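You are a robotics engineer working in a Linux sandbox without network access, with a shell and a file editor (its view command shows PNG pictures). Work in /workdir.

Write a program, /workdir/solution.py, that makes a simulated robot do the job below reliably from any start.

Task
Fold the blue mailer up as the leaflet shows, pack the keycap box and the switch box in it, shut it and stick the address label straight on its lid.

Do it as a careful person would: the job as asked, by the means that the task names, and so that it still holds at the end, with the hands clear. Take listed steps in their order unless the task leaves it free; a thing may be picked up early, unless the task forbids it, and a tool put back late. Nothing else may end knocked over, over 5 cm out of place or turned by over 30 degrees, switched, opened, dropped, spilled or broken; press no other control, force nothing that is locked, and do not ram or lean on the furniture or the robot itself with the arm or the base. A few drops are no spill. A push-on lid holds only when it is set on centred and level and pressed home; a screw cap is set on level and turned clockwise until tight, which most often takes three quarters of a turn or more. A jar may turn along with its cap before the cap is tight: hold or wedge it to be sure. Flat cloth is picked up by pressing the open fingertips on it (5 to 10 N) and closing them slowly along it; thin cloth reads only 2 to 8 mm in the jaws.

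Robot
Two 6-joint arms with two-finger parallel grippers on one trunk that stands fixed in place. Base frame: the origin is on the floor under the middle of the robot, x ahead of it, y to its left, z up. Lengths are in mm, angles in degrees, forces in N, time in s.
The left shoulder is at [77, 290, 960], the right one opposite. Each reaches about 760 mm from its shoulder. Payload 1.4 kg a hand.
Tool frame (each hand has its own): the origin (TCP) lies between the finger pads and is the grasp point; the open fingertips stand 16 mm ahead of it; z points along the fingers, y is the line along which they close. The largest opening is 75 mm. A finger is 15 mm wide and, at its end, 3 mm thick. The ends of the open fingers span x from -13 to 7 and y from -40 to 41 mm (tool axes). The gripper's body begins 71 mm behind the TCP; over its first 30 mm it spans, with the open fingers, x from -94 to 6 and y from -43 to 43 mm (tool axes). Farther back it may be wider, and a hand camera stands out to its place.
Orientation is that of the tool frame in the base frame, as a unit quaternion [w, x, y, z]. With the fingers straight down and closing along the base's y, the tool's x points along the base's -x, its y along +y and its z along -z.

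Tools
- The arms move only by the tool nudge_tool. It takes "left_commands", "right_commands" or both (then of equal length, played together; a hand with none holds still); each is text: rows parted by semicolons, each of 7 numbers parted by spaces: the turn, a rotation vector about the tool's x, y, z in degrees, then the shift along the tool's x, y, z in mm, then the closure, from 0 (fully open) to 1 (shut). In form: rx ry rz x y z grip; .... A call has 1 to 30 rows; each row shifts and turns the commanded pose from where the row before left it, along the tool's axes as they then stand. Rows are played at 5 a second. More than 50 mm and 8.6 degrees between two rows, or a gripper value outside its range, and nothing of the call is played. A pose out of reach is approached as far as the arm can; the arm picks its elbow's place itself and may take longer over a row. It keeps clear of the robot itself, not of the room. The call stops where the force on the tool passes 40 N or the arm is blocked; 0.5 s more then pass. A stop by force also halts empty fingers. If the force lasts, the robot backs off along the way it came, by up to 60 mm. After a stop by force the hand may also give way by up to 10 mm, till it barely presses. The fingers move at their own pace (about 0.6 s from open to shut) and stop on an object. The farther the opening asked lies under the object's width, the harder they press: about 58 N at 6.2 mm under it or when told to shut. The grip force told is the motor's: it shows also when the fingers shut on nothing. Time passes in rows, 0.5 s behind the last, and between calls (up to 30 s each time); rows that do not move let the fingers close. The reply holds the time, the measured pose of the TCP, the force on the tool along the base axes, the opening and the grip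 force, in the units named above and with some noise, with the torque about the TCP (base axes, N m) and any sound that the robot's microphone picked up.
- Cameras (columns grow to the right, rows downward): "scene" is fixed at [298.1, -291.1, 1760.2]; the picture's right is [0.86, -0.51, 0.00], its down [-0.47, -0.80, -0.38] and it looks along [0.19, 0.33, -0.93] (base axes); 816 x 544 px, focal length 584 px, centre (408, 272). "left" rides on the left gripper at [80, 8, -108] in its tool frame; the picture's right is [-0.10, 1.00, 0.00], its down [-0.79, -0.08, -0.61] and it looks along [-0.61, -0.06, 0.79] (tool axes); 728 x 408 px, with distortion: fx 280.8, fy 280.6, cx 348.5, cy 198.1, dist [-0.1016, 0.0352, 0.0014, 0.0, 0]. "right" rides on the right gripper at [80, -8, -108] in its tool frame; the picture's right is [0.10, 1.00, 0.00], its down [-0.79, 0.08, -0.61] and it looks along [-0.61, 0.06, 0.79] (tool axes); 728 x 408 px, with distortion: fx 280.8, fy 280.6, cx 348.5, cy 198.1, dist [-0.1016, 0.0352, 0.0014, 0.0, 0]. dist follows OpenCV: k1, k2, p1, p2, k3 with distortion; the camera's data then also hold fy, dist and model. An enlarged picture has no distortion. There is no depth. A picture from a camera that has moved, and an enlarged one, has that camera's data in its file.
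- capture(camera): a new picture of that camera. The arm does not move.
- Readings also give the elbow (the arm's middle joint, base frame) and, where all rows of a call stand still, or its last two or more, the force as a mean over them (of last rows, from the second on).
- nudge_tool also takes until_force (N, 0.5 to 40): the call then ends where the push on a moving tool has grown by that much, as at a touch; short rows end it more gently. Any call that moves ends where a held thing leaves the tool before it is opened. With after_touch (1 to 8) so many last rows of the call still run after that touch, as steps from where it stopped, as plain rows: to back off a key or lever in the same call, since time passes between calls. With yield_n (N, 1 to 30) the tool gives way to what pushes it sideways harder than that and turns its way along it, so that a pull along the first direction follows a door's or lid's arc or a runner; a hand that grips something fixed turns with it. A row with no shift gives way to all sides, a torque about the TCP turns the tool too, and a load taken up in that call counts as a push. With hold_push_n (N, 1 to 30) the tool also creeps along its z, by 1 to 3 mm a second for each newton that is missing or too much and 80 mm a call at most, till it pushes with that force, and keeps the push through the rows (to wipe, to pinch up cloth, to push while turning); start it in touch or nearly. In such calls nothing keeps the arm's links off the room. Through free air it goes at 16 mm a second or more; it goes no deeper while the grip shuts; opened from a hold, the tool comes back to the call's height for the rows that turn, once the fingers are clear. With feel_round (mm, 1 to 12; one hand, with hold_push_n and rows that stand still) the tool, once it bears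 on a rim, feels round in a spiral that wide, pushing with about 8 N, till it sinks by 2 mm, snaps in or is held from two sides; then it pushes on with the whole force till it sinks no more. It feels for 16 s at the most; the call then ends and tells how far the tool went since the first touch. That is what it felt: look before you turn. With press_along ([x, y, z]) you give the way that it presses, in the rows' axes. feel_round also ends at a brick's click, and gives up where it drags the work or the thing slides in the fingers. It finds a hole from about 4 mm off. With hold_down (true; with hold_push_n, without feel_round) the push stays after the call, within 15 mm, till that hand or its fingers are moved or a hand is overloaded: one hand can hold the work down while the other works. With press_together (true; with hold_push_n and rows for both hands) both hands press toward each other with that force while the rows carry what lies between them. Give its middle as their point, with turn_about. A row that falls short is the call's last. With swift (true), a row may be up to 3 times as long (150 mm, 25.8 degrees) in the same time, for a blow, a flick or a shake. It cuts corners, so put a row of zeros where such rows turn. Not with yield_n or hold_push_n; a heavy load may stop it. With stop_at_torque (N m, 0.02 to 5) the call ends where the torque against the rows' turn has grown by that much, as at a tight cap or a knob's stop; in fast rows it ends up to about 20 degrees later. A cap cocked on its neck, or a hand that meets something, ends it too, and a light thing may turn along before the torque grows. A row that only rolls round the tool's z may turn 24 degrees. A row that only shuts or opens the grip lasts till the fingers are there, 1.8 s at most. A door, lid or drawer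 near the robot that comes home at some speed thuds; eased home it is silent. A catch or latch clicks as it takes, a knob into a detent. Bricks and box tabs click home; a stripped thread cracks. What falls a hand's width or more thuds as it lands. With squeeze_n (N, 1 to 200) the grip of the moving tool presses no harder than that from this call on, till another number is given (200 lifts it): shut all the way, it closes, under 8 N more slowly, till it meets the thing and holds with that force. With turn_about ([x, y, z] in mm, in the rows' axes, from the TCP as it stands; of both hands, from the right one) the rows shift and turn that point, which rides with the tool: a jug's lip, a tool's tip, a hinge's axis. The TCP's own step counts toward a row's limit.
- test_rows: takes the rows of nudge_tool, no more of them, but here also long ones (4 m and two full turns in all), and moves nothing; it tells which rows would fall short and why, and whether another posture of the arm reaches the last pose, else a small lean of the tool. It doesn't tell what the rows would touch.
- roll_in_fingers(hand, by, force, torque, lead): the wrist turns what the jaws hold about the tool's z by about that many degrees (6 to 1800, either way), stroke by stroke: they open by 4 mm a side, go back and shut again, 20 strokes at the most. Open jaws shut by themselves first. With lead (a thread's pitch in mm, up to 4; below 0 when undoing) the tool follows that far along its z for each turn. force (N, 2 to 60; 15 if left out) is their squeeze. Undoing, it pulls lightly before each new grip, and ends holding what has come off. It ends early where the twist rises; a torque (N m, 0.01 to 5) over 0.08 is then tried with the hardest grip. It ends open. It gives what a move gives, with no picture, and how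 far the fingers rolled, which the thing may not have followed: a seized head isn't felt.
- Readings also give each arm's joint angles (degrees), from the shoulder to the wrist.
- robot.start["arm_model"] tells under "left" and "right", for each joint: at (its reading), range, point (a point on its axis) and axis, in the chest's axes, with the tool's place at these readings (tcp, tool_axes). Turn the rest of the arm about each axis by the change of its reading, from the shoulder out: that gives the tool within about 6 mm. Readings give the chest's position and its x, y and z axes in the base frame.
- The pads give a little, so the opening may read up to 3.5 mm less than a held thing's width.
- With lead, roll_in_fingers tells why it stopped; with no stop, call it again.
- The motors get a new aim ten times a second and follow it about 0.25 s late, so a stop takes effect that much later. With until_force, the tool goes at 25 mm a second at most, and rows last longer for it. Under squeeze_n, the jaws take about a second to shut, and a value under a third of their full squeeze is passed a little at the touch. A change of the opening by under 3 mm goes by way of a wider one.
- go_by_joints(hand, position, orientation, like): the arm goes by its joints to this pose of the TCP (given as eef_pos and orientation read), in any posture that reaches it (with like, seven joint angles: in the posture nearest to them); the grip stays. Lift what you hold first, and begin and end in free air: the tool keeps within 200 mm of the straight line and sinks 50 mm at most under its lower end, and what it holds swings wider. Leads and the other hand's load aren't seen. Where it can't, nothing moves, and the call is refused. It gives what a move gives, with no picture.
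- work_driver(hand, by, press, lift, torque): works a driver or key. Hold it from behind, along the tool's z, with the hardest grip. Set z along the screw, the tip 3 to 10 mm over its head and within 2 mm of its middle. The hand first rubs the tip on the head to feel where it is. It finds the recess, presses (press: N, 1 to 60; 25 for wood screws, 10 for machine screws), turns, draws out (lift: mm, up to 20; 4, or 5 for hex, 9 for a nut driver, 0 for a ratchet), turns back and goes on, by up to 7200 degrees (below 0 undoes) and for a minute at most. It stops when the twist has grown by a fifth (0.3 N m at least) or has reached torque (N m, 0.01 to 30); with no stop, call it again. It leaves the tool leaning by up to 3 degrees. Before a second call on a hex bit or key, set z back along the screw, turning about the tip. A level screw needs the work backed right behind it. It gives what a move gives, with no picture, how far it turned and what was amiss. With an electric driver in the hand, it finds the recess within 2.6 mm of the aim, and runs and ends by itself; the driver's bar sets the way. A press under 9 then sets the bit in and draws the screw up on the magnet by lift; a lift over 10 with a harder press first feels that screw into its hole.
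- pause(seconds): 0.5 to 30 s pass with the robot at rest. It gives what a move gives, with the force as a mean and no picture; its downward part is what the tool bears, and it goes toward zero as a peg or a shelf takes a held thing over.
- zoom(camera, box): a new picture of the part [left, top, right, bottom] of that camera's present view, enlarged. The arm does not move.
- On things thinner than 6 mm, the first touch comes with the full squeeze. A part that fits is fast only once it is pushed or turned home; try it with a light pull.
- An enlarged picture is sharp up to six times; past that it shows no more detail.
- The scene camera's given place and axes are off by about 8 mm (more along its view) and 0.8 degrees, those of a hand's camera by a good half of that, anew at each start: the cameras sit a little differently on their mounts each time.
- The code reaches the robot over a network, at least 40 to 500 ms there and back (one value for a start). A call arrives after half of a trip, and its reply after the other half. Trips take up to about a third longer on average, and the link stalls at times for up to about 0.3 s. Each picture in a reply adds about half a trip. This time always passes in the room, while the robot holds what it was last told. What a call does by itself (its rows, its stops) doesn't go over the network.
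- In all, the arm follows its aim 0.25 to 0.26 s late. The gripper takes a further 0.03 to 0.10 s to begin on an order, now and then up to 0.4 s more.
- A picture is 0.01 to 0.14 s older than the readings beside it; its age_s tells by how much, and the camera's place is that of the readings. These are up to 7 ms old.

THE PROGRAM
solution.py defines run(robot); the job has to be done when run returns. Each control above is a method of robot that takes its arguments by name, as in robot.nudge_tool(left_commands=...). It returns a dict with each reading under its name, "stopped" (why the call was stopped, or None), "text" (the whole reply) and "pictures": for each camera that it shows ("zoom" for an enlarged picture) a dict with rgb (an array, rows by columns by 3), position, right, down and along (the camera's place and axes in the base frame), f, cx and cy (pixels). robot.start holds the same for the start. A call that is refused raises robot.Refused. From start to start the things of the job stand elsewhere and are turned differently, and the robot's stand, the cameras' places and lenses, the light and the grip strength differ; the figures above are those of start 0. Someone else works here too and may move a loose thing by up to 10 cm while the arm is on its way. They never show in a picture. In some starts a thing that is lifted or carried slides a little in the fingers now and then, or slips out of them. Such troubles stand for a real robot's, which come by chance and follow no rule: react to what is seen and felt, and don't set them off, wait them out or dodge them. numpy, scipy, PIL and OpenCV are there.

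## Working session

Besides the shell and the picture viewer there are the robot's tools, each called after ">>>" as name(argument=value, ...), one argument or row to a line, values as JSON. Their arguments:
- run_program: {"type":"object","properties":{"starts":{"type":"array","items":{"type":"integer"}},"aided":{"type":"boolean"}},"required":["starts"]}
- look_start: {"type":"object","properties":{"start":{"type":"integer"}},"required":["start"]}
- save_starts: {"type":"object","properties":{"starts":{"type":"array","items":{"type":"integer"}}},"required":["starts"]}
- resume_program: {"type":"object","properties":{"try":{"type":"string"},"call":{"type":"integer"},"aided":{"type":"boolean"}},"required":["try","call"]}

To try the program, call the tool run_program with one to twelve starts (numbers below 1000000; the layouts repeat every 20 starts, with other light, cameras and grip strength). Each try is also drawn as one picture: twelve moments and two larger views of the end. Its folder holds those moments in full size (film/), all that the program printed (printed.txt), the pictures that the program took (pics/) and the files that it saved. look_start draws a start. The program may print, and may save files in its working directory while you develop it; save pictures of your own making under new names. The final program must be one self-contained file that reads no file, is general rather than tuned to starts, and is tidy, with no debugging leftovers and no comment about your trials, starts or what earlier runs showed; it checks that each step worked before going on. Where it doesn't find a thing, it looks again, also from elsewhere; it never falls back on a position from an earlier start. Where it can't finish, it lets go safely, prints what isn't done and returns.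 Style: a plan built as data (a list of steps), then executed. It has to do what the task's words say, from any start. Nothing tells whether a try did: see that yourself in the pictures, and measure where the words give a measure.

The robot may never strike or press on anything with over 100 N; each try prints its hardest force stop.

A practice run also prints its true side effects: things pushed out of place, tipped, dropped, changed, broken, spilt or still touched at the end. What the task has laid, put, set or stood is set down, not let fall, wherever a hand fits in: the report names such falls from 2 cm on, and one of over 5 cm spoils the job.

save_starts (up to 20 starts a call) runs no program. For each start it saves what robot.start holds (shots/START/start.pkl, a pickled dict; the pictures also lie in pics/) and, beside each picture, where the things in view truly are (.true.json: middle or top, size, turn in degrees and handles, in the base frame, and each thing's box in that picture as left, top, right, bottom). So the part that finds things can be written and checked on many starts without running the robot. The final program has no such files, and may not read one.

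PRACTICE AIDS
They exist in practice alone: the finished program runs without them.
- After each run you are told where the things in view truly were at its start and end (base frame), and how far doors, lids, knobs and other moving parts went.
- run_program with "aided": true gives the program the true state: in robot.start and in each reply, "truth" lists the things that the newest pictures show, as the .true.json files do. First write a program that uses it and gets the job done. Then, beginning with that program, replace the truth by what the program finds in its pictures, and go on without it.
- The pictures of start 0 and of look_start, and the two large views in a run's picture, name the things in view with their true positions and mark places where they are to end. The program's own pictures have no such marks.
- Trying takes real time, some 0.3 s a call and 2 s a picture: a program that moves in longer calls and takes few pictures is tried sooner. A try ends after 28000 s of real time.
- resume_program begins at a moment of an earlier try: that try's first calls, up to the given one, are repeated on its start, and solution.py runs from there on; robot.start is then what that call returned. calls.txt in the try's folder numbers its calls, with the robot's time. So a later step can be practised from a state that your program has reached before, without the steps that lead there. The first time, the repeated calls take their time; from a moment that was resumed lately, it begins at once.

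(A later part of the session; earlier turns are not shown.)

```bash
cd /workdir && W=260 ./sum
```

```text
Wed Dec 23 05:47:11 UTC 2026
129_start21: ## 19 take the label call 531 t 930.5 cpu 94
      ! 61 ["left hand out of reach, approached as far as the arm can: row 8 (row 8: the arm would meet the robot's body; short by 10.0 mm and 2.0 degrees)"]
      TROUBLE 4 Stopped('the left arm was stopped (out of reach)') ['bend_flap:self.stroke(side, landing, 100)', 'stroke:self.move(side, [aim.placed(self.arms[si', 'move:self.play(side, self.steps(side, aims, s']
      TROUBLE 5 Trouble('the front wall leans out') ['raise_front:self.confirm(side, ["front"], 75, 96, "t', 'confirm:raise Trouble(complaint)']
      TROUBLE 9 Trouble('an ear sprang back') ['fold_ears:self.confirm(other, [f"{side} {wall} ear', 'confirm:raise Trouble(complaint)']
      ! 369 ['stopped in row 7 (right hand): the arm was blocked; the commanded pose is now the measured one']
      ! 374 ['stopped in row 7 (right hand): the arm was blocked; the commanded pose is now the measured one']
      ! 539 ['stopped in row 7 (right hand): the force on the tool passed its limit at 40 N (the readings are from after the stop); the commanded pose is now the measured one']
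      TROUBLE 19 Stopped('the right arm was stopped (stopped in row 7 (right hand): the force on the tool passed its limit at 40 N (the readings are from after the stop); the commanded pose is now the measured one)') ['take_label:self.peel_label(side, (90, tilt, lea
      TROUBLE 19 NoRoom() ['take_label:self.labelling = self.choose(label_work,', "ch2:def ch2(b,*a,**k): r=ch(b,*a,**k);say(' ", 'choose:raise NoRoom']
      TROUBLE 19 NoRoom() ['take_label:self.labelling = self.choose(label_work,', "ch2:def ch2(b,*a,**k): r=ch(b,*a,**k);say(' ", 'choose:raise NoRoom']
129_start22: ## 4 bend the front wall's edge up call 33 t 56.2 cpu 3
      TROUBLE 4 NoRoom() ['bend_flap:tilt, x, side = self.choose(work, tilts,', "ch2:def ch2(b,*a,**k): r=ch(b,*a,**k);say(' ", 'choose:raise NoRoom']
      TROUBLE 4 Trouble("the switch box can't be gripped") ['recover:self.clear_boxes(150)', 'clear_boxes:self.set_aside(name)', 'set_aside:side, frame, lean = self.grip_for(name, ']
      TROUBLE 4 NoRoom() ['bend_flap:tilt, x, side = self.choose(work, tilts,', "ch2:def ch2(b,*a,**k): r=ch(b,*a,**k);say(' ", 'choose:raise NoRoom']
129_start27: ## 22 DONE call 494 t 936.0 cpu 91
129_start28: ## 5 raise the front wall call 72 t 122.5 cpu 6
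      ! 77 ['right hand out of reach, approached as far as the arm can: row 9 (row 9: the arm would meet the other arm; short by 70.0 mm and 7.0 degrees)']
      TROUBLE 5 Stopped('the right arm was stopped (out of reach)') ['raise_front:self.approach(side, way)', 'approach:self.reach(side, aims)', 'reach:self.travel(side, aims[0], self.blocks()']
      ! 90 ['right hand out of reach, approached as far as the arm can: row 9 (row 9: the arm would meet the other arm; short by 74.0 mm and 7.0 degrees)']
      TROUBLE 5 Stopped('the right arm was stopped (out of reach)') ['raise_front:self.approach(side, way)', 'approach:self.reach(side, aims)', 'reach:self.travel(side, aims[0], self.blocks()']
      ! 103 ['right hand out of reach, approached as far as the arm can: row 9 (row 9: the arm would meet the other arm; short by 70.0 mm and 7.0 degrees)']
      TROUBLE 5 Stopped('the right arm was stopped (out of reach)') ['raise_front:self.approach(side, way)', 'approach:self.reach(side, aims)', 'reach:self.travel(side, aims[0], self.blocks()']
129_start29: ## 8 raise the back wall call 156 t 318.1 cpu 25
      ! 162 ['right hand out of reach, approached as far as the arm can: row 12 (row 12: the arm would meet the other arm; short by 16.0 mm and 3.0 degrees)']
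      TROUBLE 8 Stopped('the right arm was stopped (out of reach)') ['raise_back:side = self.lead_lid(4, 11, 9)', 'lead_lid:self.stroke(side, arc[first:last + 1], 1', 'stroke:self.move(side, [aim.placed(self.arms[si']
      TROUBLE 8 NoRoom() ['raise_back:side = self.lead_lid(4, 11, 9)', 'lead_lid:self.carry(side, work(stance, lean, side', 'carry:raise NoRoom']
      TROUBLE 8 Trouble("the switch box can't be gripped") ['recover:self.clear_boxes(150)', 'clear_boxes:self.set_aside(name)', 'set_aside:side, frame, lean = self.grip_for(name, ']
129_start34: ## 22 DONE call 585 t 1072.2 cpu 119
      ! 282 ['stopped in row 7 (right hand): the arm was blocked; the commanded pose is now the measured one']
      ! 287 ['heard: click', 'stopped in row 7 (right hand): the arm was blocked; the commanded pose is now the measured one']
      TROUBLE 13 Trouble("the keycap box isn't where it was") ['pack:self.pick_box(name, side, frame, lean)', 'pick_box:self.approach_box(name, side, aim.but(45', 'approach_box:raise Trouble(f"the {name} isn\'t where i']
      TROUBLE 17 Trouble("the mailer can't be made out") ['fold_wing:self.confirm(other, [wing], 84, 120, "th', 'confirm:self.inspect(side, scans)', 'inspect:raise Trouble("the mailer can\'t be made ']
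      TROUBLE 17 Trouble("the mailer can't be made out") ['fold_wing:self.confirm(other, [wing], 84, 120, "th', 'confirm:self.inspect(side, scans)', 'inspect:raise Trouble("the mailer can\'t be made ']
129_start35: ## 7 lift the lid call 215 t 355.4 cpu 26
      TROUBLE 5 NoRoom() ['raise_front:stance, lean, side = self.choose(work, (', "ch2:def ch2(b,*a,**k): r=ch(b,*a,**k);say(' ", 'choose:raise NoRoom']
      TROUBLE 7 Trouble("the right hand can't get there") ['lift_lid:side = self.lead_lid(0, 7, 2)', 'lead_lid:self.bring([], tuck_hold(side, self.beli', 'bring:self.take_hold(hold)']
      TROUBLE 7 Trouble("the right hand can't get there") ['lift_lid:side = self.lead_lid(0, 7, 2)', 'lead_lid:self.bring([], tuck_hold(side, self.beli', 'bring:self.take_hold(hold)']
      TROUBLE 7 Trouble("the right hand can't get there") ['lift_lid:side = self.lead_lid(0, 7, 2)', 'lead_lid:self.bring([], tuck_hold(side, self.beli', 'bring:self.take_hold(hold)']
129_start39: ## 13 pack the keycap box call 308 t 676.7 cpu 54
      ! 304 ['heard: click', 'stopped in row 7 (right hand): the arm was blocked; the commanded pose is now the measured one']
      TROUBLE 13 Trouble("the keycap box isn't in sight") ['pack:self.sight_box(name)', 'sight_box:raise Trouble(f"the {name} isn\'t in sigh']
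      TROUBLE 13 Trouble("the keycap box isn't in sight") ['pack:self.sight_box(name)', 'sight_box:raise Trouble(f"the {name} isn\'t in sigh']
      TROUBLE 13 Trouble("the keycap box isn't in sight") ['pack:self.sight_box(name)', 'sight_box:raise Trouble(f"the {name} isn\'t in sigh']
129_start43: ## 22 DONE call 471 t 832.1 cpu 62
129_start44: ## 22 DONE call 463 t 842.0 cpu 77
129_start56: ## 22 DONE call 479 t 871.7 cpu 59
      TROUBLE 14 Trouble("the switch box isn't where it was") ['pack:self.pick_box(name, side, frame, lean)', 'pick_box:self.approach_box(name, side, aim.but(45', 'approach_box:raise Trouble(f"the {name} isn\'t where i']
129_start58: ## 22 DONE call 470 t 843.7 cpu 79
      ! 73 ['left hand out of reach, approached as far as the arm can: row 3 (row 3: the arm would meet the other arm; short by 10.0 mm and 0.0 degrees)']
      TROUBLE 5 Stopped('the left arm was stopped (out of reach)') ['raise_front:self.stroke(side, [way[-5].but(-4 * Y), ', 'stroke:self.move(side, [aim.placed(self.arms[si', 'move:self.play(side, self.steps(side, aims, s']
```

```bash
cd /workdir && cat src/bench.py
```

```text
# ---------------------------------------------------------------- working at the table

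Site = collections.namedtuple("Site", "place room score")
LEAST_ROOM = -3.0    # room is counted from a safe distance, so a little less than none will do
USUAL_SITE = np.array([380.0, 70, -90])
SITE_GRID = np.mgrid[-120:136:15, -180:181:15, -75:76:7.5].reshape(3, -1).T


def parking(side, eye):
    """The tool's pose, out of the way, at which an arm hides least of the table from an eye."""
    spots = np.mgrid[200:701:25, -330:371:25, 750:751].reshape(3, -1).T
    weights = np.exp(-((spots[:, :2] - (400, 40)) ** 2).sum(1) / 250 ** 2)
    postures = [np.array([-swing, 0, 92, 78, 90, 0.0]) for swing in range(20, 91, 10)]
    hidden = [weights @ shaded(eye, spots, shading_balls(side, q, JAWS)) / weights.sum() - q[0] / 5000 for q in postures]
    return forward(side, postures[np.argmin(hidden)])[0]


class Bench(Body):
    """The robot at its table: it looks at the mailer, and moves in a thing's frame, clear of what stands there."""

    def __init__(self, robot):
        super().__init__(robot)
        self.things, self.least_room = {}, LEAST_ROOM
        self.doubts = [{}]    # the sets of angles, one of which holds if the present stroke fails
        self.berth = NO_LOAD    # balls that the mailer has to keep clear of
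        self.exits = {side: [] for side in SIGN}
        self.parking = {side: parking(side, self.lenses["scene"].told[:3, 3]) for side in SIGN}

    def angle(self, crease):
        return self.belief.get(crease)[0]

    def card(self):
        return apply(self.belief.mailer(), card_points(self.belief.angles()))

    def blocks(self, but=None):
        return [thing for name, thing in self.things.items() if name != but] + panel_blocks(self.belief.mailer(), self.belief.angles())

    def support(self, points):
        return self.things["clutter"].support(points).min(-1)

    # Planning

    def posture(self, side, aim, frame):
        """The room to an arm's limits at an aim, its balls, and its balls as the motors are told it."""
        q, room = inverse(side, inv(self.belief.base(side)) @ frame @ aim.T)
        read = q - self.belief.bend(side, USUAL_TORQUE)
        led = read + yielding(side, q, frame[..., :3, :3] @ aim.force)
        return np.minimum(room, range_room(read)), arm_balls(side, q, aim.opening), arm_balls(side, led, aim.opening)

    def margin(self, side, aims, frame, partner=None, blocks=None):
        """How much room (mm or degrees) a stroke has to the arm's limits, the things, the table's edge and the other hand's aim.

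        frame may be a stack of frames.
        """
        gaps = []
        for aim in aims:
            room, balls, led = self.posture(side, aim, frame)
            gaps += [room - 3, clearance(balls, TRUNK + (blocks or list(self.things.values()))) - 5, clearance(led, TRUNK) - 19]
            if aim.force[2] < -4:
                gaps.append(self.support(balls[..., :4, :3]))
            if partner:
                _, others, others_led = self.posture(OTHER[side], partner, frame)
                gaps += [arm_gap(led, others) - 20, arm_gap(led, others_led) - 4]
        return np.min(gaps, 0)

    def best_site(self, now, gaps, dragged, best, enough=16.0):
        """The site at which the least of some gaps (functions of sites) is widest, that gap and a score; near sites count for more."""
        sites = np.r_[[now], USUAL_SITE + SITE_GRID + wrap(now - USUAL_SITE, 7.5) * Z]
        costs = sum(np.linalg.norm((sites - site) * (1, 1, 3), axis=1) / 50 for site in (now, USUAL_SITE))
        costs += dragged * 10 * np.abs(sites - now)[:, 2]
        costs[0] -= 3
        choice = None
        for batch in np.split(np.argsort(costs), [1, 50, 250, 1000, 3000]):
            least = np.full(len(batch), enough)
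            for gap in gaps:
                if len(batch) and enough - costs[batch[0]] > best:
                    least = np.minimum(least, gap(sites[batch]))
                hopeful = (least - costs[batch] > best) & (least > self.least_room)
                batch, least = batch[hopeful], least[hopeful]
            if len(batch):
                i = np.argmax(least - costs[batch])
                best, choice = least[i] - costs[batch[i]], (sites[batch[i]], least[i])
        return choice and Site(*choice, best)

    def site_for(self, work, dragged=False, best=-40.0, stay=False):
        """The best site of the mailer for some strokes, and its score. Each is given as a hand, its aims and the other hand's aim.

        A mailer that is dragged under the fingertips hardly turns.
        """
        now, card = self.belief.get("mailer"), card_points(self.belief.angles())

        def free(sites):
            gap = np.min([thing.distance(apply(standing(sites, 8), card)).min(-1) for thing in self.things.values()], 0)
            return np.minimum(gap, 4 * gap)

        def room(side, aim, partner):
            return lambda sites: self.margin(side, [aim], standing(sites), partner)

        def berth(sites):
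            frames = standing(sites)
            middles = (self.berth[:, :3] - frames[:, None, :3, 3]) @ frames[:, :3, :3]
            return np.min([block.distance(middles) - self.berth[:, 3] for block in panel_blocks(np.eye(4), self.belief.angles())], (0, 2)) - 20

        slack = 18 - min(free(now), 10)
        gaps = [room(side, aim, None) for side, aims, _ in work for aim in aims[::-1]]
        gaps += [free, lambda sites: self.support(apply(standing(sites), rectangle(60, 50)))]
        gaps += [lambda sites, share=share: free(now + share * (sites - now)) + slack for share in (0.2, 0.4, 0.6, 0.8)]
        gaps += [room(side, aim, partner) for side, aims, partner in work if partner for aim in aims] + [berth] * bool(len(self.berth))
        return Site(now, min(gap(now[None])[0] for gap in gaps), 0) if stay else self.best_site(now, gaps, dragged, best)

    # Moving

    def reach(self, side, aims, frame=None):
        """Take a hand to the first aim of a stroke; the other hand makes room if it is free."""
        self.leave(side)
        arm, other = self.arms[side], OTHER[side]
        arm.frame = self.belief.mailer() if frame is None else frame
        aims = [aim.placed(arm.frame) for aim in aims]
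        if not self.exits[other] and clearance(np.array([self.balls(side, aim) for aim in aims]), [], self.balls(other)).min() < 30:
            self.park(other)
        self.travel(side, aims[0], self.blocks())

    def approach(self, side, aims):
        """Reach a stroke's first aim and see from there where the mailer is."""
        self.reach(side, aims)
        if not self.look(side) and self.belief.fit.wrong and not self.exits[OTHER[side]]:
            self.belief.loosen("mailer", (15, 15, 6))
            if not self.look(side):
                raise Trouble("the mailer isn't where it was")
        self.arms[side].frame = self.belief.mailer()

    def stroke(self, side, aims, speed=80.0):
        self.move(side, [aim.placed(self.arms[side].frame) for aim in aims], speed)

    def lead(self, side, aims, speed, most=22.0):
        """Make a stroke that leads a flap. If the fingertips fall too far behind, the flap has caught: they go back the way they came."""
        for count in range(3, len(aims) + 3, 3):
            self.stroke(side, aims[count - 3:count], speed)
            if self.lag(side) > most:
                self.stroke(side, aims[:count][-2::-1], 100)
                raise Trouble("the flap caught on something")

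    def pinch(self, side, aims, force):
        """Play one row for each aim, with jaws that squeeze this hard; gives their opening."""
        aims = [aim.placed(self.arms[side].frame) for aim in aims]
        self.play(side, [(aim, self.belief.joints(side, aim.T)) for aim in aims], squeeze_n=force)
        return self.arms[side].opening

    def grasp(self, side, aim, force, least):
        """Let the jaws close till they bear on something or their opening is under least; gives the opening."""
        for _ in range(4):
            if self.pinch(side, [aim] * 2, force) < least or self.arms[side].squeeze > force / 2:
                break
        return self.arms[side].opening

    def take_hold(self, hold):
        self.approach(hold.side, hold.way)
        self.close_on(hold)

    def close_on(self, hold):
        side, aim = hold.side, hold.aim
        self.exits[side] = [(0, 0, 0), hold.outside]
        if hold.force:
            self.stroke(side, [hold.way[0], aim.but(8 * Z), aim.but(1.5 * Z), aim.but(1.5 * Z, force=-hold.force * Z), aim.but(1.5 * Z, force=hold.way[1].force)], 110)
            return
        self.stroke(side, hold.way, 100)
        self.settle(side)
        if not 1 < self.pinch(side, [aim.but(opening=opening) for opening in (24, 11, 0, 0, 0)], 50) < 6:
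            raise Trouble(f"the {side} hand didn't get hold of the card")
        self.belief.loosen("mailer", (4, 4, 1.5))
        for crease, angle in hold.bends.items():
            self.belief.expect(crease, angle, 5)

    def leave(self, side, opening=0.0):
        """Let go of the card, if a hand holds it."""
        arm, shifts, self.exits[side] = self.arms[side], self.exits[side], []
        if shifts:
            opening = max(opening, arm.aim.opening, 34.0 * (arm.aim.opening < arm.opening - 0.7))
            self.move(side, [arm.aim.but(arm.frame[:3, :3] @ shift, opening) for shift in shifts], 150)

    def withdraw(self, side):
        """Let go, and draw a hand out from among the card, wherever a stroke has left it."""
        self.leave(side)
        aim = self.arms[side].aim
        ways = [aim.but()] + [aim.back(back).but(up * Z) for back, up in ((40, 10), (70, 10), (40, 50), (0, 80))]
        ways = [way for way in ways if inverse(side, way.T)[1] > 0 and clearance(self.balls(side, way), TRUNK, self.balls(OTHER[side])) > 0]
        for way in sorted(ways, key=lambda way: -min(clearance(self.balls(side, way), self.blocks()), 10)):
            with contextlib.suppress(Stopped):
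                return self.move(side, [way], 120)

    def park(self, side):
        self.leave(side)
        if np.linalg.norm(self.arms[side].aim.T[:3, 3] - self.parking[side][:3, 3]) > 40:
            self.travel(side, Aim(self.parking[side], self.arms[side].aim.opening), self.blocks())

    def release(self, side, shift):
        """Open the jaws a little round a load that has been set down, and draw them away."""
        arm = self.arms[side]
        arm.load, opening = NO_LOAD, min(arm.opening + 10, JAWS)
        self.move(side, [arm.aim.but(), arm.aim.but(opening=opening), arm.aim.but(shift, opening)], 150)

    def let_go(self):
        """Put a box back where it came from, and take both hands off the work and out of the way."""
        for side, arm in self.arms.items():
            self.withdraw(side)
            if len(arm.load) and arm.origin:
                self.travel(side, arm.origin.but(35 * Z), self.blocks())
                self.move(side, [arm.origin], 80)
                self.release(side, 45 * Z)
        for side in SIGN:
            self.park(side)

    def drag(self, side, here, there):
        """Take what a hand grips or presses on over the table, from one site to another."""
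        arm = self.arms[side]
        start, moves = arm.aim, [standing(site) @ inv(standing(here)) for site in np.linspace(here, there, 3)]
        pull = 0.55 * start.force[2] * unit((start.T - moves[-1] @ start.T)[:3, 3])
        self.move(side, [Aim(D @ start.T, start.opening, start.force + pull) for D in moves] + [start.placed(moves[-1])], 90)
        arm.frame = moves[-1] @ arm.frame

    def carry(self, side, work):
        """Take the mailer to a site for some work, with the hand that grips it or presses on it."""
        arm = self.arms[side]
        for count in range(4):
            now, start = self.belief.get("mailer"), arm.aim
            if count and self.site_for(work, stay=True).room > 6:
                return
            site = self.site_for(work + [(side, [start.placed(inv(self.belief.mailer()))], None)], start.force.any())
            if not site:
                raise NoRoom
            if np.allclose(site.place, now):
                return
            if not self.exits[OTHER[side]]:
                self.park(OTHER[side])
            self.drag(side, now, site.place)
            doubt = 0.15 * (site.place - now) * start.force.any()
            self.belief.x[self.belief.index["mailer"]] = site.place - doubt
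            self.belief.loosen("mailer", (8, 8, 4) + np.abs(doubt))
            if not self.look("scene") and start.force.any() and not self.search_near(80):
                raise Trouble("the mailer didn't come along")

    # Looking

    def look(self, name, scans=None, outcomes=({},)):
        """Bring the belief up to date from one picture. Gives whether the mailer and the creases in scans were seen.

        scans names creases and the angles that each may have; outcomes are whole sets of angles, of which one holds.
        """
        view = self.picture(name, self.card() if name == "scene" else None, 30)
        before = {side: self.belief.tool(side, arm.wanted) for side, arm in self.arms.items()}
        for crease in CREASES:
            self.belief.loosen(crease, 1.5 * (abs(self.angle(crease)) > 1))
        trials = [self.belief.supposing(outcome) for outcome in outcomes]
        best = max(trials, key=lambda trial: (trial.see_mailer(view), trial.fit.score))
        self.belief.fit, seen = best.fit, best.fit.good
        if not seen:
            return False
        self.belief = best
        for crease, candidates in (scans or {}).items():
            angle = scan_crease(view, inv(self.camera(view)) @ best.mailer(), best.angles(), crease, candidates)
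            if angle is None:
                seen = False
            elif abs(angle - self.angle(crease)) > 4:
                best.expect(crease, angle, 2)
        for side, arm in self.arms.items():
            change = best.tool(side, arm.wanted) @ inv(before[side])
            arm.aim, arm.frame = arm.aim.placed(change), change @ arm.frame
        return seen

    def peer(self, side, point, distance=110.0, skip=0):
        """Take a hand to where its camera has a good view of a point; False if it can't."""
        frame = pose(standing(WORKSPACE)[:3, :3], point)
        aims = [hand(side, (0, 0, 0), (azimuth, 0, lean), JAWS).back(distance) for lean in (5, 25, 45) for azimuth in (0, 45, 90)]
        aims = [aim for aim in aims if self.margin(side, [aim], frame) > 10 and clearance(self.balls(side, aim.placed(frame)), self.blocks()) > 15]
        if len(aims) > skip:
            self.reach(side, [aims[skip]], frame)
        return len(aims) > skip

    def unshade(self, points, share=0.2):
        """Park the free arms that hide more than a share of some points from the scene camera."""
        for side, arm in self.arms.items():
            if not self.exits[side] and shaded(self.lenses["scene"].told[:3, 3], points, shading_balls(side, arm.q, arm.opening)).mean() > share:
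                self.park(side)

    def inspect(self, side, scans=None, outcomes=({},)):
        """Look at the mailer with one camera after another, till it and the creases in scans are seen."""
        self.belief.loosen("mailer", (4, 4, 2))
        if self.look(side, scans, outcomes):
            return
        self.belief.loosen("mailer", (10, 10, 4))
        self.unshade(self.card())
        if self.look("scene", scans, outcomes):
            return
        self.locate()
        for side in SIGN:
            if self.peer(side, apply(self.belief.mailer(), (0, 0, 50))) and self.look(side, scans, outcomes):
                return
        raise Trouble("the mailer can't be made out")

    def confirm(self, side, creases, least, most, complaint):
        """See that creases are folded at least so far; if they don't seem to be, a second look from elsewhere decides."""
        scans = {crease: np.arange(0, most + 1, 2.0) for crease in creases}
        for again in (False, True):
            if again:
                self.peer(side, apply(self.belief.mailer(), (0, 0, 50)))
                for crease in creases:
                    self.belief.loosen(crease, 5)
            self.inspect(side, scans)
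            if min(map(self.angle, creases)) >= least:
                return
        raise Trouble(complaint)

    def locate(self):
        """Search for the mailer with both arms out of the way."""
        self.let_go()
        return self.search_near(130)

    def search_near(self, span):
        """Search the scene camera's picture for the mailer, round its last place."""
        belief = self.belief
        view = self.picture("scene", self.card(), span + 20)
        finds = [find_mailer(view, self.camera(view), belief.mailer(), {**belief.angles(), **doubt}, span, np.arange(-40, 41, 4)) for doubt in self.doubts]
        belief.expect("mailer", site_of(max(finds, key=lambda find: find[1])[0]), (8, 8, 3))
        for crease in CREASES:
            belief.loosen(crease, 4 * (abs(self.angle(crease)) > 1))
        return self.look("scene", outcomes=self.doubts)
```

```bash
cd /workdir && cat src/room.py src/motion.py
```

```text
# ---------------------------------------------------------------- keeping clear

class Block:
    """A box-shaped thing: the pose of its middle and its size."""

    def __init__(self, T, size):
        self.T, self.size = T, np.asarray(size, float)

    def distance(self, points):
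        x, y, z = (np.abs((points - self.T[:3, 3]) @ self.T[:3, :3]) - self.size / 2).T
        outside = np.sqrt(np.maximum(x, 0) ** 2 + np.maximum(y, 0) ** 2 + np.maximum(z, 0) ** 2)
        return (outside + np.minimum(np.maximum(np.maximum(x, y), z), 0)).T

    def corners(self):
        return apply(self.T, cuboid(self.size) + self.size / 2 * Z)

    def balls(self):
        """Balls that cover a flat block."""
        x, y = self.size[:2] / 2 - 7
        return np.array([(*apply(self.T, (u, v, 0)), 13.0) for u in np.linspace(-x, x, 3) for v in np.linspace(-y, y, 5)])


TABLE = Block(pose(p=(500, 0, TABLE_Z - 100)), (2000, 2000, 200))
TRUNK = [Block(pose(p=(0, 0, 840)), (322, 800, 120)), Block(pose(p=(-40, 0, 1300)), (90, 90, 900))]


class Clutter:
    """The table's top, and all on it that isn't bare wood, as high as one picture allows it to be.

    Where the picture doesn't show the table, low things may lie. The far corners, which it shows only in part, are kept out of.
    """

    HALF, CELL, LAYERS = 85, 8.0, 32

    def __init__(self, view, camera, panels, things):
        known = panels + things
        self.frame = standing(WORKSPACE, 0)
        planes = [inv(camera) @ self.frame @ pose(p=(0, 0, layer * self.CELL)) for layer in range(self.LAYERS)]
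        image, shown = plan_view(view, planes[0], self.HALF, self.CELL)
        wood = cv2.morphologyEx((is_wood(image) & (chroma(image)[0] < -0.3) & shown).astype(np.uint8), cv2.MORPH_OPEN, np.ones((3, 3)))
        _, blobs, stats, _ = cv2.connectedComponentsWithStats(wood)
        top = np.zeros_like(wood)
        bare = cv2.findNonZero(wood * (stats[blobs, cv2.CC_STAT_AREA] > 100)).reshape(-1, 2)
        cv2.fillConvexPoly(top, cv2.convexHull(np.int32(np.r_[bare, self.cells(np.concatenate(panels[:1] + things))[:0:-1].T + 0.5])), 1)
        self.inland = (ndimage.distance_transform_edt(top) - ndimage.distance_transform_edt(1 - top)) * self.CELL
        for points in known:
            outline = cv2.convexHull(np.int32(view.project(apply(inv(camera), points))))
            cv2.drawContours(view.open, [outline], 0, 0, -1)
            cv2.drawContours(view.open, [outline], 0, 0, 9)
        layers = [plan_view(view, plane, self.HALF, self.CELL) for plane in planes]
        filled = np.logical_and.accumulate([~is_wood(image) & (shown | (layer > 0)) for layer, (image, shown) in enumerate(layers)])
        image, shown = plan_view(view, planes[0], 4 * self.HALF, self.CELL / 4)
        thin = cv2.morphologyEx(np.uint8(~is_wood(image) & shown), cv2.MORPH_OPEN, np.ones((2, 2)))
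        filled[0] |= cv2.dilate(thin, np.ones((4, 4)))[::4, ::4] > 0
        filled &= self.inland > 20
        unseen = np.uint8(~layers[0][1])
        for points in known:
            outline = cv2.convexHull(np.int32(self.cells(points)[:0:-1].T))
            for thickness in (-1, 15):
                cv2.drawContours(unseen, [outline], 0, 0, thickness)
        filled[:2] |= cv2.dilate(unseen, np.ones((5, 5))) > 0
        _, (far, _), (left, right) = self.cells([(570, 450, 0), (570, -450, 0)]).astype(int)
        filled[:, far:, :left] = filled[:, far:, right:] = True
        self.gaps = (ndimage.distance_transform_edt(~filled) - 0.5) * self.CELL

    def cells(self, points):
        return np.moveaxis(apply(inv(self.frame), points)[..., ::-1] / self.CELL + (0, self.HALF, self.HALF), -1, 0)

    def distance(self, points):
        above = np.maximum(points[..., 2] - TABLE_Z - self.LAYERS * self.CELL, 0)
        return ndimage.map_coordinates(self.gaps, self.cells(points), order=1, mode="nearest") + above

    def support(self, points):
        """How far inside the table's edge points lie."""
        return ndimage.map_coordinates(self.inland, self.cells(points)[1:], order=1, mode="nearest")


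def panel_blocks(T, angles):
    blocks = []
    for name, P in panel_poses(angles).items():
        low, high = np.min(PANELS[name][3], 0), np.max(PANELS[name][3], 0)
        blocks.append(Block(T @ P @ pose(p=(*(low + high) / 2, 0)), (*(high - low), CARD)))
    return blocks


def make_hand():
    """Balls that fill the hand: x, y, z, radius, and the way they move as the jaws open."""
    finger = [(2, -6, 2, 2), (10, -14, 2, 3), (19, -22, 2.5, 4), (28, -30, 3.3, 4), (37, -38, 5, 4), (47, -47, 7.5, 4), (64, -88, 11.5, 5)]
    balls = [(x, s * r, 16 - back, r, s) for back, end, r, count in finger for x in np.linspace(end + r, 6 - r, count) for s in (-1, 1)]
    balls += [(x, y, z, 14, 0) for x in (-82, -57, -31, -6) for y in (-31, 0, 31) for z in (-72, -90)]
    balls += [(x, 0, -104, 10, 0) for x in (20, 40, 60)] + [(81, 0, -109, 21, 0)] + [(-44, 0, z, 31, 0) for z in (-115, -140, -166)]
    return np.array(balls, float)


HAND = make_hand()
BULKY = (HAND[:, 4] == 0).sum() + 10    # so many of an arm's last balls are not in its fingers
NO_LOAD = np.zeros((0, 4))


def arm_balls(side, q, opening, load=NO_LOAD):
    """The balls (x, y, z, radius) that fill a hand, its load, its wrist and its forearm."""
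    T, at, along = forward(side, q)
    fore, out = (at[3] - at[2]) / 252, along[4] * SIGN[side]
    hand_balls = apply(T, np.concatenate([load[:, :3], HAND[:, :3] + HAND[:, 4:] * Y * opening / 2]))
    wrist = [at[3], at[4] + 61 * out, at[3] + 0.18 * (at[4] - at[3]) + 36 * out]
    backward = 0.14 * cross(fore, along[2]) - fore
    middles = np.concatenate([hand_balls, np.stack(wrist + [at[3] + back * backward for back in range(40, 221, 30)], -2)], -2)
    radii = np.concatenate([load[:, 3], HAND[:, 3], [54, 37, 34] + [35] * 7])
    return np.concatenate([middles, radii[:, None] + 0 * middles[..., :1]], -1)


def shading_balls(side, q, opening):
    """Balls that cover all of an arm, as a camera sees it."""
    at = forward(side, q)[1]
    links = [(*(a + s * (b - a)), r) for a, b, r in ((at[1], at[2], 62), (at[2], at[3], 50)) for s in np.linspace(0, 1, 6)]
    return np.r_[arm_balls(side, q, opening) + (0, 0, 0, 5), links]


def shaded(eye, points, balls):
    """Whether balls hide each point from an eye."""
    rays, middles = points - eye, balls[:, :3] - eye
    along = rays @ middles.T / np.linalg.norm(rays, axis=1, keepdims=True)
    return ((middles ** 2).sum(1) - along ** 2 < balls[:, 3] ** 2).any(1)


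def clearance(balls, blocks, other=None):
    """The least gap from an arm's balls to the blocks and to the other arm's balls."""
    middles, radii = balls[..., :3], balls[..., 3]
    gaps = [(block.distance(middles) - radii).min(-1) for block in blocks]
    if other is not None:
        gaps.append(((cdist(middles.reshape(-1, 3), other[:, :3]) - other[:, 3]).min(-1).reshape(radii.shape) - radii).min(-1) - 10)
    return np.min(gaps, 0)


def arm_gap(balls, others):
    """The least gap between two arms, but for their fingers."""
    a, b = balls[..., -BULKY:, :3], others[..., -BULKY:, :3]
    squares = (a * a).sum(-1)[..., None] + (b * b).sum(-1)[..., None, :] - 2 * a @ b.swapaxes(-1, -2)
    return (np.sqrt(np.abs(squares)) - balls[..., -BULKY:, 3:] - others[..., None, -BULKY:, 3]).min((-1, -2))


def route(side, start, end, openings, load, blocks, other):
    """Joint angles to pass on a clear way from start to end; None if no such way is found."""
    def gaps(q):
        """The least gap to each block and to the other arm, over a stack of joint angles."""
        balls = np.concatenate([arm_balls(side, q, opening, load) for opening in openings])
        return np.array([clearance(balls, [block]).min() for block in blocks] + [clearance(balls, [], other).min()])

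    def clear(a, b):
        return (gaps(np.linspace(a, b, int(np.abs(b - a).max() / 2.5) + 2)) > least).all()

    at_ends = gaps(np.array([start, end]))
    least = np.minimum(at_ends, at_ends.min().clip(5, 18)) - 3
    if clear(start, end):
        return [end]
    random = np.random.default_rng(0)
    trees = [[start]], [[end]]
    for attempt in range(400):
        grown, far = trees[attempt % 2], trees[1 - attempt % 2]
        branch, spread = grown[random.integers(len(grown))], min(25 + attempt, 90)
        T = blend(forward(side, branch[-1])[0], forward(side, far[0][0])[0], max(0, random.uniform(-0.5, 0.6)))
        shift = spread * (random.normal(size=3) * 0.8 + (-0.2, 0.5 * SIGN[side], 0.9))
        q, margin = inverse(side, pose(p=shift) @ T @ pose(rot(random.normal(size=3) * spread / 8)))
        if margin < 5 or (gaps(q[None]) < least + 8).any() or not clear(branch[-1], q):
            continue
        grown.append(branch + [q])
        for meeting in sorted(far, key=lambda way: np.abs(way[-1] - q).max() + 15 * len(way))[:3]:
            if clear(q, meeting[-1]):
                return (grown[-1] + meeting[::-1])[::1 - 2 * (attempt % 2)][1:]
    return None


# ---------------------------------------------------------------- moving the arms

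STIFFNESS = np.radians([80, 80, 80, 10, 10, 10])    # N m per degree of lag
JAWS = 75.0
TIP = np.array([0.5, 0, 16.0])


def yielding(side, q, force):
    """How far the joints trail their aim while the fingertips put a force on the world."""
    T, at, along = forward(side, q)
    return (cross(along, T[..., :3, :] @ (*TIP, 1) - at) * force).sum(-1).T / 1000 / STIFFNESS


class Trouble(Exception):
    """A step didn't come out as it should."""


class Stopped(Trouble):
    """An arm didn't play all its rows."""


class NoRoom(Trouble):
    def __str__(self):
        return "there is no room on the table for this"


class Aim:
    """A true tool pose, the opening of the jaws and the force that the fingertips are to put on the world."""

    def __init__(self, T, opening=0.0, force=(0, 0, 0)):
        self.T, self.opening, self.force = T, opening, np.asarray(force, float)

    def toward(self, other, s):
        return Aim(blend(self.T, other.T, s), (1 - s) * self.opening + s * other.opening,
                   (1 - s) * self.force + s * other.force)

    def but(self, shift=(0, 0, 0), opening=None, force=(0, 0, 0)):
        return Aim(pose(p=shift) @ self.T, self.opening if opening is None else opening, force)

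    def back(self, distance):
        return Aim(self.T @ pose(p=(0, 0, -distance)), self.opening)

    def placed(self, frame):
        return Aim(frame @ self.T, self.opening, frame[:3, :3] @ self.force)


class Arm:
    """One arm: its last reading and aim, the pose that its motors were told, its load and that load's origin, and its frame."""

    def __init__(self, side, reply):
        self.side, self.load, self.origin, self.frame = side, NO_LOAD, None, np.eye(4)
        self.read(reply)
        self.aim = Aim(read_pose(reply, side), self.opening)
        self.halt(reply)

    def halt(self, reply):
        """After a stop, the motors are told to stay about where the arm is."""
        self.told, self.aim, self.unsure = read_pose(reply, self.side), self.aim.but(), True
        self.wanted, self.sense, self.trim = self.q, np.zeros(6), np.zeros(6)

    def read(self, reply):
        self.q = inverse(self.side, read_pose(reply, self.side))[0]
        self.opening, self.squeeze = reply[self.side + "_grip_width"], reply[self.side + "_grip_force"]

    def row(self, aim, q):
        """The next row, led ahead of the joint readings q by what friction and the aim's force will take."""
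        self.sense = np.clip(self.sense + (q - self.wanted) / 0.12, -1, 1)
        friction = np.array([0.25, 0.2, 0.5, 0.5, 0.53, 0.47]) + (0, 0.06, 0, 0, 0, 0) * np.abs(gravity_torque(self.side, q))
        lead = q + self.sense * friction + self.trim + yielding(self.side, q, aim.force)
        told = forward(self.side, np.clip(lead, JOINT_RANGE[:, 0] + (3, 3, 22, 3, 3, 3), JOINT_RANGE[:, 1] - 3))[0]
        step = inv(self.told) @ told
        self.told, self.aim, self.wanted = told, aim, q
        return [*rotvec(step[:3, :3]), *step[:3, 3], np.clip(1 - aim.opening / JAWS, 0, 1)]


class Body:
    """Both arms, moved along true poses."""

    def __init__(self, robot):
        self.robot, self.belief = robot, Belief()
        self.arms = {side: Arm(side, robot.start) for side in SIGN}
        self.lenses = {name: View(name, picture) for name, picture in robot.start["pictures"].items()}
        self.gains = {name: white_balance(lens) for name, lens in self.lenses.items()}
        self.mounts = {side: inv(self.arms[side].told) @ self.lenses[side].told for side in SIGN}
        self.clicks = 0

    def tool(self, side):
        return self.belief.tool(side, self.arms[side].q)

    def lag(self, side):
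        return np.linalg.norm(apply(self.tool(side), TIP) - apply(self.arms[side].aim.T, TIP))

    def take(self, reply):
        for arm in self.arms.values():
            arm.read(reply)
        self.clicks += "click" in reply["text"]

    def reset(self, side, T):
        """Go to a pose as it is read, which also makes the motors' aim known."""
        arm = self.arms[side]
        x, y, z, w = Rotation.from_matrix(T[:3, :3]).as_quat()
        self.take(self.robot.go_by_joints(hand=side, position=T[:3, 3].tolist(), orientation=[w, x, y, z]))
        arm.told, arm.wanted, arm.sense, arm.unsure = T, inverse(side, T)[0], np.zeros(6), False
        arm.aim = Aim(self.belief.tool(side, arm.wanted), arm.aim.opening)

    def steps(self, side, aims, speed, by_joints):
        """The aims and joint readings, one for each row, along a way."""
        arm, out = self.arms[side], []
        last = Aim(self.belief.tool(side, arm.wanted), arm.aim.opening, arm.aim.force)
        last_q = arm.wanted
        for aim in aims:
            q = self.belief.joints(side, aim.T)
            D = inv(last.T) @ aim.T
            effort = max(np.linalg.norm(D[:3, 3]), 4 * np.linalg.norm(rotvec(D[:3, :3])), 4 * np.abs(q - last_q).max())
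            count = int(max(effort / (0.2 * speed), np.linalg.norm(aim.force - last.force) / 5,
                            abs(aim.opening - last.opening) / min(25, 0.4 * speed))) + 1
            for s in np.arange(1, count + 1) / count:
                between = last.toward(aim, s)
                out.append((between, last_q + s * (q - last_q) if by_joints else self.belief.joints(side, between.T)))
            last, last_q = aim, q
        return out

    def play(self, side, steps, **options):
        """Send the rows. Card that folds between the jaws can end a call as if it had slipped; the rest is then sent anew."""
        arm = self.arms[side]
        while steps:
            rows = np.array([arm.row(*step) for step in steps[:30]])
            swift = np.linalg.norm(rows[:, :3], axis=1).max() > 8.5 or np.linalg.norm(rows[:, 3:6], axis=1).max() > 49
            text = "; ".join(" ".join(f"{v:.4f}" for v in row) for row in rows)
            reply = self.robot.nudge_tool(swift=bool(swift), **{side + "_commands": text}, **options)
            self.take(reply)
            why = reply["stopped"] or ("out of reach" if "short by" in reply["text"] else "")
            if why:
                for halted in self.arms.values() if reply["stopped"] else [arm]:
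                    halted.halt(reply)
                if "left the tool" not in why:
                    arm.aim = Aim(self.tool(side), arm.aim.opening)
                    raise Stopped(f"the {side} arm was stopped ({why})")
            row = re.search(r"row (\d+)", why)
            steps = steps[int(row.group(1)) if row else 30:]

    def move(self, side, aims, speed, by_joints=False):
        self.play(side, self.steps(side, aims, speed, by_joints))

    def balls(self, side, aim=None):
        aim = aim or self.arms[side].aim
        return arm_balls(side, inverse(side, aim.T)[0], aim.opening, self.arms[side].load)

    def travel(self, side, aim, blocks, speed=300.0):
        """Take a hand to an aim through free air, round the blocks and the other arm."""
        arm, now = self.arms[side], self.arms[side].aim
        if inverse(side, aim.T)[1] < -2 or clearance(self.balls(side, aim), [TABLE] + TRUNK, self.balls(OTHER[side])) < 0:
            raise Trouble(f"the {side} hand can't get there")
        way = route(side, inverse(side, now.T)[0], inverse(side, aim.T)[0], {now.opening, aim.opening},
                    arm.load, [TABLE] + TRUNK + blocks, self.balls(OTHER[side]))
        if way is None:
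            raise Trouble(f"there is no clear way for the {side} hand")
        stops = [Aim(forward(side, q)[0], aim.opening) for q in way[:-1] for _ in range(2)]
        self.move(side, stops + [aim], speed, by_joints=True)
        if arm.unsure:
            self.reset(side, arm.told)
            self.move(side, [aim], speed)
        self.belief.loosen(side + " offset", 0.07)

    def settle(self, side, within=1.0):
        """Take out what friction has left between a free hand and its aim."""
        arm = self.arms[side]
        q = self.belief.joints(side, arm.aim.T)
        for _ in range(3):
            if self.lag(side) < within:
                break
            short = np.sign(q - arm.q) == np.sign(arm.sense)
            arm.trim = np.clip(np.where(short, arm.trim + (q - arm.q), 0), -1, 1)
            arm.wanted = arm.q
            self.play(side, [(arm.aim, q)])
        arm.trim = np.zeros(6)

    def picture(self, name, points=None, margin=0.0):
        """A new picture in which the arms are marked; with points, enlarged to hold them and a margin."""
        if points is None:
            picture = self.robot.capture(camera=name)["pictures"][name]
        else:
            lens = self.lenses[name]
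            camera = self.camera(lens) if name == "scene" else self.tool(name) @ self.mounts[name]
            points = np.concatenate([np.add(points, shift) for shift in np.r_[np.eye(3), -np.eye(3)] * margin])
            pixels = lens.project(apply(inv(camera), points))
            half = lens.size / 2 * np.clip((np.ptp(pixels, axis=0) / lens.size).max(), 1 / 6, 1)
            middle = np.clip((pixels.min(0) + pixels.max(0)) / 2, half, lens.size - half)
            box = [int(round(v)) for v in (*(middle - half), *(middle + half))]
            picture = self.robot.zoom(camera=name, box=box)["pictures"]["zoom"]
        view = View(name, picture, None if name == "scene" else self.arms[name].q, self.gains[name])
        for side, arm in self.arms.items():
            balls = shading_balls(side, inverse(side, self.tool(side))[0], arm.opening)
            view.cover(apply(inv(self.camera(view)), balls[:, :3]), balls[:, 3])
        return view

    def camera(self, view):
        return self.belief.camera(view)()

    def see_fingertips(self, side):
        """Learn how the hand's camera sits from where it sees the open fingertips, with the blank behind them."""
        arm, mount = self.arms[side], self.mounts[side]
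        frame = [(x, y, z) for x, z in ((20, 25), (-5, -15)) for y in (-58, 58)]
        view = self.picture(side, apply(self.tool(side), frame))
        tips = np.array([(5.6, s * (arm.opening / 2 + 1.0), 15.7) for s in (-1, 1)])
        guesses, behind = (view.project(apply(inv(mount), tips - (0, 0, back))) for back in (0, 20))
        found = [find_fingertip(view, guess, unit(guess - root)) for guess, root in zip(guesses, behind)]

        def miss(x):
            return (view.project(apply(inv(mount @ twist(self.belief.get(side + " mount", x))), tips)) - found).ravel()

        return all(tip is not None for tip in found) and self.belief.observe(miss, 0.15 * view.focal[0] / 150)

    def wait(self, seconds):
        self.take(self.robot.pause(seconds=seconds))
```

```bash
cd /workdir && ./show 3 22 28 | cut -c1-170; ./show 7 29 | cut -c1-170;  ./show 13 39 | cut -c1-170
```

```text
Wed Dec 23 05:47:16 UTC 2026
=== runs/129_start22
## 3 find the boxes and the label call 32 t 56.2 cpu 3
## 4 bend the front wall's edge up call 33 t 56.2 cpu 3
TROUBLE 4 NoRoom() ['bend_flap:tilt, x, side = self.choose(work, tilts,', "ch2:def ch2(b,*a,**k): r=ch(b,*a,**k);say(' ", 'choose:raise NoRoom']
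  37 s 224-0 237,103,-79 err -2,0,0 
     left pinch 44 aim 0,-4,6 is 0,-3,6 lag [-0.1  0.1 -0.5  0.5  0.3  0.3] w 45.3 F 4,-2,-1
  53 s 225-0 237,103,-79 err -2,0,0 
TROUBLE 4 Trouble("the switch box can't be gripped") ['recover:self.clear_boxes(150)', 'clear_boxes:self.set_aside(name)', 'set_aside:side, frame, lean = self.grip_for(na
  58 s 224-0 237,103,-79 err -2,0,0 
TROUBLE 4 NoRoom() ['bend_flap:tilt, x, side = self.choose(work, tilts,', "ch2:def ch2(b,*a,**k): r=ch(b,*a,**k);say(' ", 'choose:raise NoRoom']
  59 peek failed 237,103,-79 err -2,0,0 
=== runs/129_start28
## 3 find the boxes and the label call 32 t 46.1 cpu 3
## 4 bend the front wall's edge up call 33 t 46.1 cpu 3
   chose (22,25,'right')
  35 l 123-0 344,106,-127 err -1,0,1 
   site 335,85,-127 8
  38 s 237-0 341,94,-127 err -1,1,1 
   site 335,85,-127 8
  40 s 239-0 335,85,-127 err -1,0,0 
  44 r 105-0 335,85,-127 err -1,0,0 
     right pinch 47 aim 25,-65,-1 is 26,-77,-1 lag [-0.8  4.1  1.2 -4.2  1.7 -0.2] w 62.5 F -3,-2,11
     right pinch 48 aim 25,-65,-1 is 26,-77,-1 lag [-0.8  4.1  1.2 -4.2  1.8 -0.3] w 60.7 F -3,-2,13
     right pinch 49 aim 25,-63,13 is 25,-59,2 lag [-0.3  4.2  1.4 -2.9  3.5 -1.2] w 11.7 F -6,-6,13
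  51 r 118-0 330,89,-127 err -3,1,0 
     right pinch 54 aim 25,-65,-1 is 26,-72,-1 lag [-0.4  3.8  1.6 -4.5  0.6 -0.6] w 67.7 F -1,1,12
     right pinch 55 aim 25,-63,13 is 24,-55,4 lag [-0.1  4.4  2.  -3.4  2.6 -0.9] w 18.0 F 2,2,12
  57 r 112-0 327,92,-127 err -4,1,0 
     right pinch 60 aim 25,-65,-1 is 25,-77,-1 lag [-0.5  4.1  1.4 -4.3  2.4 -0.3] w 62.4 F 2,4,13
     right pinch 61 aim 25,-65,-1 is 25,-79,-1 lag [-0.9  3.9  1.8 -4.4  2.  -0.3] w 52.8 F -0,3,10
     right pinch 62 aim 25,-65,-1 is 25,-79,-1 lag [-0.9  3.9  1.7 -4.3  2.  -0.5] w 51.7 F -3,-0,13
     right pinch 63 aim 25,-63,13 is 25,-75,11 lag [-1.5  5.1  1.9 -3.4  5.  -2.9] w 51.2 F -5,0,16
  65 r 100-0 329,91,-127 err -4,2,0 front=8/7
     right pinch 68 aim 25,-65,-1 is 26,-76,-1 lag [-0.6  3.9  1.7 -4.6  2.2 -0.1] w 55.0 F -7,-9,12
     right pinch 69 aim 25,-65,-1 is 26,-77,-1 lag [-0.6  3.8  1.9 -4.7  2.3 -0.2] w 53.8 F -2,1,11
     right pinch 70 aim 25,-63,13 is 25,-72,11 lag [-1.4  4.7  2.3 -3.8  4.6 -2.5] w 53.1 F -6,-1,14
  72 r 100-0 331,90,-127 err -3,1,0 front=12/12
## 5 raise the front wall call 72 t 122.5 cpu 6
   chose ((0,36,-5),28,'right')
  75 l 126-0 332,90,-127 err -2,1,0 
   ! 77 ['right hand out of reach, approached as far as the arm can: row 9 (row 9: the arm would meet the other arm; short by 70.0 mm and 7.0 degrees)']
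TROUBLE 5 Stopped('the right arm was stopped (out of reach)') ['raise_front:self.approach(side, way)', 'approach:self.reach(side, aims)', 'reach:self.travel(side, aims[0]
   RESET 82 right [-0.9  1.1 -2.2  2.4 -0.8 -1.9]
  86 s 288-0 333,89,-127 err -1,0,0 front=9/12
   chose ((0,36,-5),28,'right')
  88 l 132-0 333,89,-127 err -1,0,0 
   ! 90 ['right hand out of reach, approached as far as the arm can: row 9 (row 9: the arm would meet the other arm; short by 74.0 mm and 7.0 degrees)']
TROUBLE 5 Stopped('the right arm was stopped (out of reach)') ['raise_front:self.approach(side, way)', 'approach:self.reach(side, aims)', 'reach:self.travel(side, aims[0]
   RESET 95 right [ 0.3 -0.2 -1.1  2.2 -0.4 -0.4]
  99 s 289-0 333,89,-127 err -1,0,0 
   chose ((0,36,-5),28,'right')
  101 l 134-0 333,89,-127 err -1,0,0 
   ! 103 ['right hand out of reach, approached as far as the arm can: row 9 (row 9: the arm would meet the other arm; short by 70.0 mm and 7.0 degrees)']
TROUBLE 5 Stopped('the right arm was stopped (out of reach)') ['raise_front:self.approach(side, way)', 'approach:self.reach(side, aims)', 'reach:self.travel(side, aims[0]
  104 peek failed 333,89,-127 err -1,0,0 
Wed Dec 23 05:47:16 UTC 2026
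=== runs/129_start29
## 7 lift the lid call 141 t 277.4 cpu 17
  143 r 109-0 260,40,-120 err 8,-4,0 front=78/83 LFE=0/-5
     right pinch 148 aim -25,208,8 is -24,206,8 lag [ 0.2  0.8 -0.4  0.  -0.1  0.3] w 2.2 F -1,-1,1
   chose ((0,32,-5),18,'right')
   site 260,40,-120 16
  150 l UNSEEN 139-26 260,40,-120 err 5,-1,0 front=78/84 tuck=90/90 LFE=0/-5
## 8 raise the back wall call 156 t 318.1 cpu 25
   chose ((0,32,22),18,'right')
   site 410,-20,-127 13
  158 s 97-1 409,-21,-127 err 10,-2,0 front=80/84 back=59/58 lid=4/2 tuck=44/46
  160 l 140-15 409,-21,-127 err 9,-2,0 LFE=0/-5
   ! 162 ['right hand out of reach, approached as far as the arm can: row 12 (row 12: the arm would meet the other arm; short by 16.0 mm and 3.0 degrees)']
TROUBLE 8 Stopped('the right arm was stopped (out of reach)') ['raise_back:side = self.lead_lid(4, 11, 9)', 'lead_lid:self.stroke(side, arc[first:last + 1], 1', 'stroke:s
   RESET 168 right [-0.1 -0.3 -2.7  2.  -0.9  0.4]
  172 s 244-2 294,42,-117 err 9,-2,-1 front=84/83 lid=1 tuck=24 LFE=0/-5
  174 l UNSEEN 79-16 294,42,-117 err 9,-2,-1 LFE=0/-5 RFE=0/-5
     left pinch 179 aim -42,-53,30 is -43,-50,32 lag [ 0.4 -0.5  0.5 -1.   0.3  0.6] w 2.7 F -0,-0,-0
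   site 290,-5,-132 3
  181 s 174-0 291,-0,-132 err 10,-1,-1 front=87/86 LFE=0/-5 RFE=0/-5
   site 291,-0,-132 3
  184 r 98-1 291,-0,-132 err 10,-1,-1 LFE=0/-5
     right pinch 189 aim -25,130,141 is -24,130,140 lag [-0.2 -0.4  0.1 -0.2 -0.3 -0. ] w 2.0 F 2,1,1
   chose ((0,32,22),18,'right')
TROUBLE 8 NoRoom() ['raise_back:side = self.lead_lid(4, 11, 9)', 'lead_lid:self.carry(side, work(stance, lean, side', 'carry:raise NoRoom']
  196 s 208-3 292,0,-131 err 11,-1,-0 front=84/84 tuck=31 LFE=0/-5
     left pinch 204 aim 0,-4,6 is -1,-4,6 lag [-0.1 -0.9  0.4 -0.4  0.3  0.5] w 57.8 F 3,-2,-1
     left pinch 205 aim 0,-4,6 is -1,-4,6 lag [-0.  -0.9  0.6 -0.6  0.3  0.5] w 45.2 F 1,-1,-0
  214 s 206-1 292,0,-131 err 11,-1,-0 LFE=0/-5
TROUBLE 8 Trouble("the switch box can't be gripped") ['recover:self.clear_boxes(150)', 'clear_boxes:self.set_aside(name)', 'set_aside:side, frame, lean = self.grip_for(na
  227 peek failed 292,0,-131 err 11,-1,-0 LFE=0/-5
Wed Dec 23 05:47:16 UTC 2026
=== runs/129_start39
## 13 pack the keycap box call 308 t 676.7 cpu 54
   RESET 309 right [-1.5 -3.3  4.2 -1.8 -2.1 -0.7]
   RESET 313 left [-0.2  0.5  0.4 -1.1  0.4 -0.3]
TROUBLE 13 Trouble("the keycap box isn't in sight") ['pack:self.sight_box(name)', 'sight_box:raise Trouble(f"the {name} isn\'t in sigh']
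  334 s 243-13 366,228,-64 err 2,-3,0 back=90/87 lid=-5/1 tuck=2/-1 LT=83/88 LI=96/92
TROUBLE 13 Trouble("the keycap box isn't in sight") ['pack:self.sight_box(name)', 'sight_box:raise Trouble(f"the {name} isn\'t in sigh']
  355 s 242-10 366,228,-64 err 2,-3,0 back=90/87 lid=-5/1 LT=83/88 LI=96/92
TROUBLE 13 Trouble("the keycap box isn't in sight") ['pack:self.sight_box(name)', 'sight_box:raise Trouble(f"the {name} isn\'t in sigh']
  371 peek failed 366,228,-64 err 2,-3,0 lid=-5/1 LT=83/88 LI=96/92 RT=83/88
```

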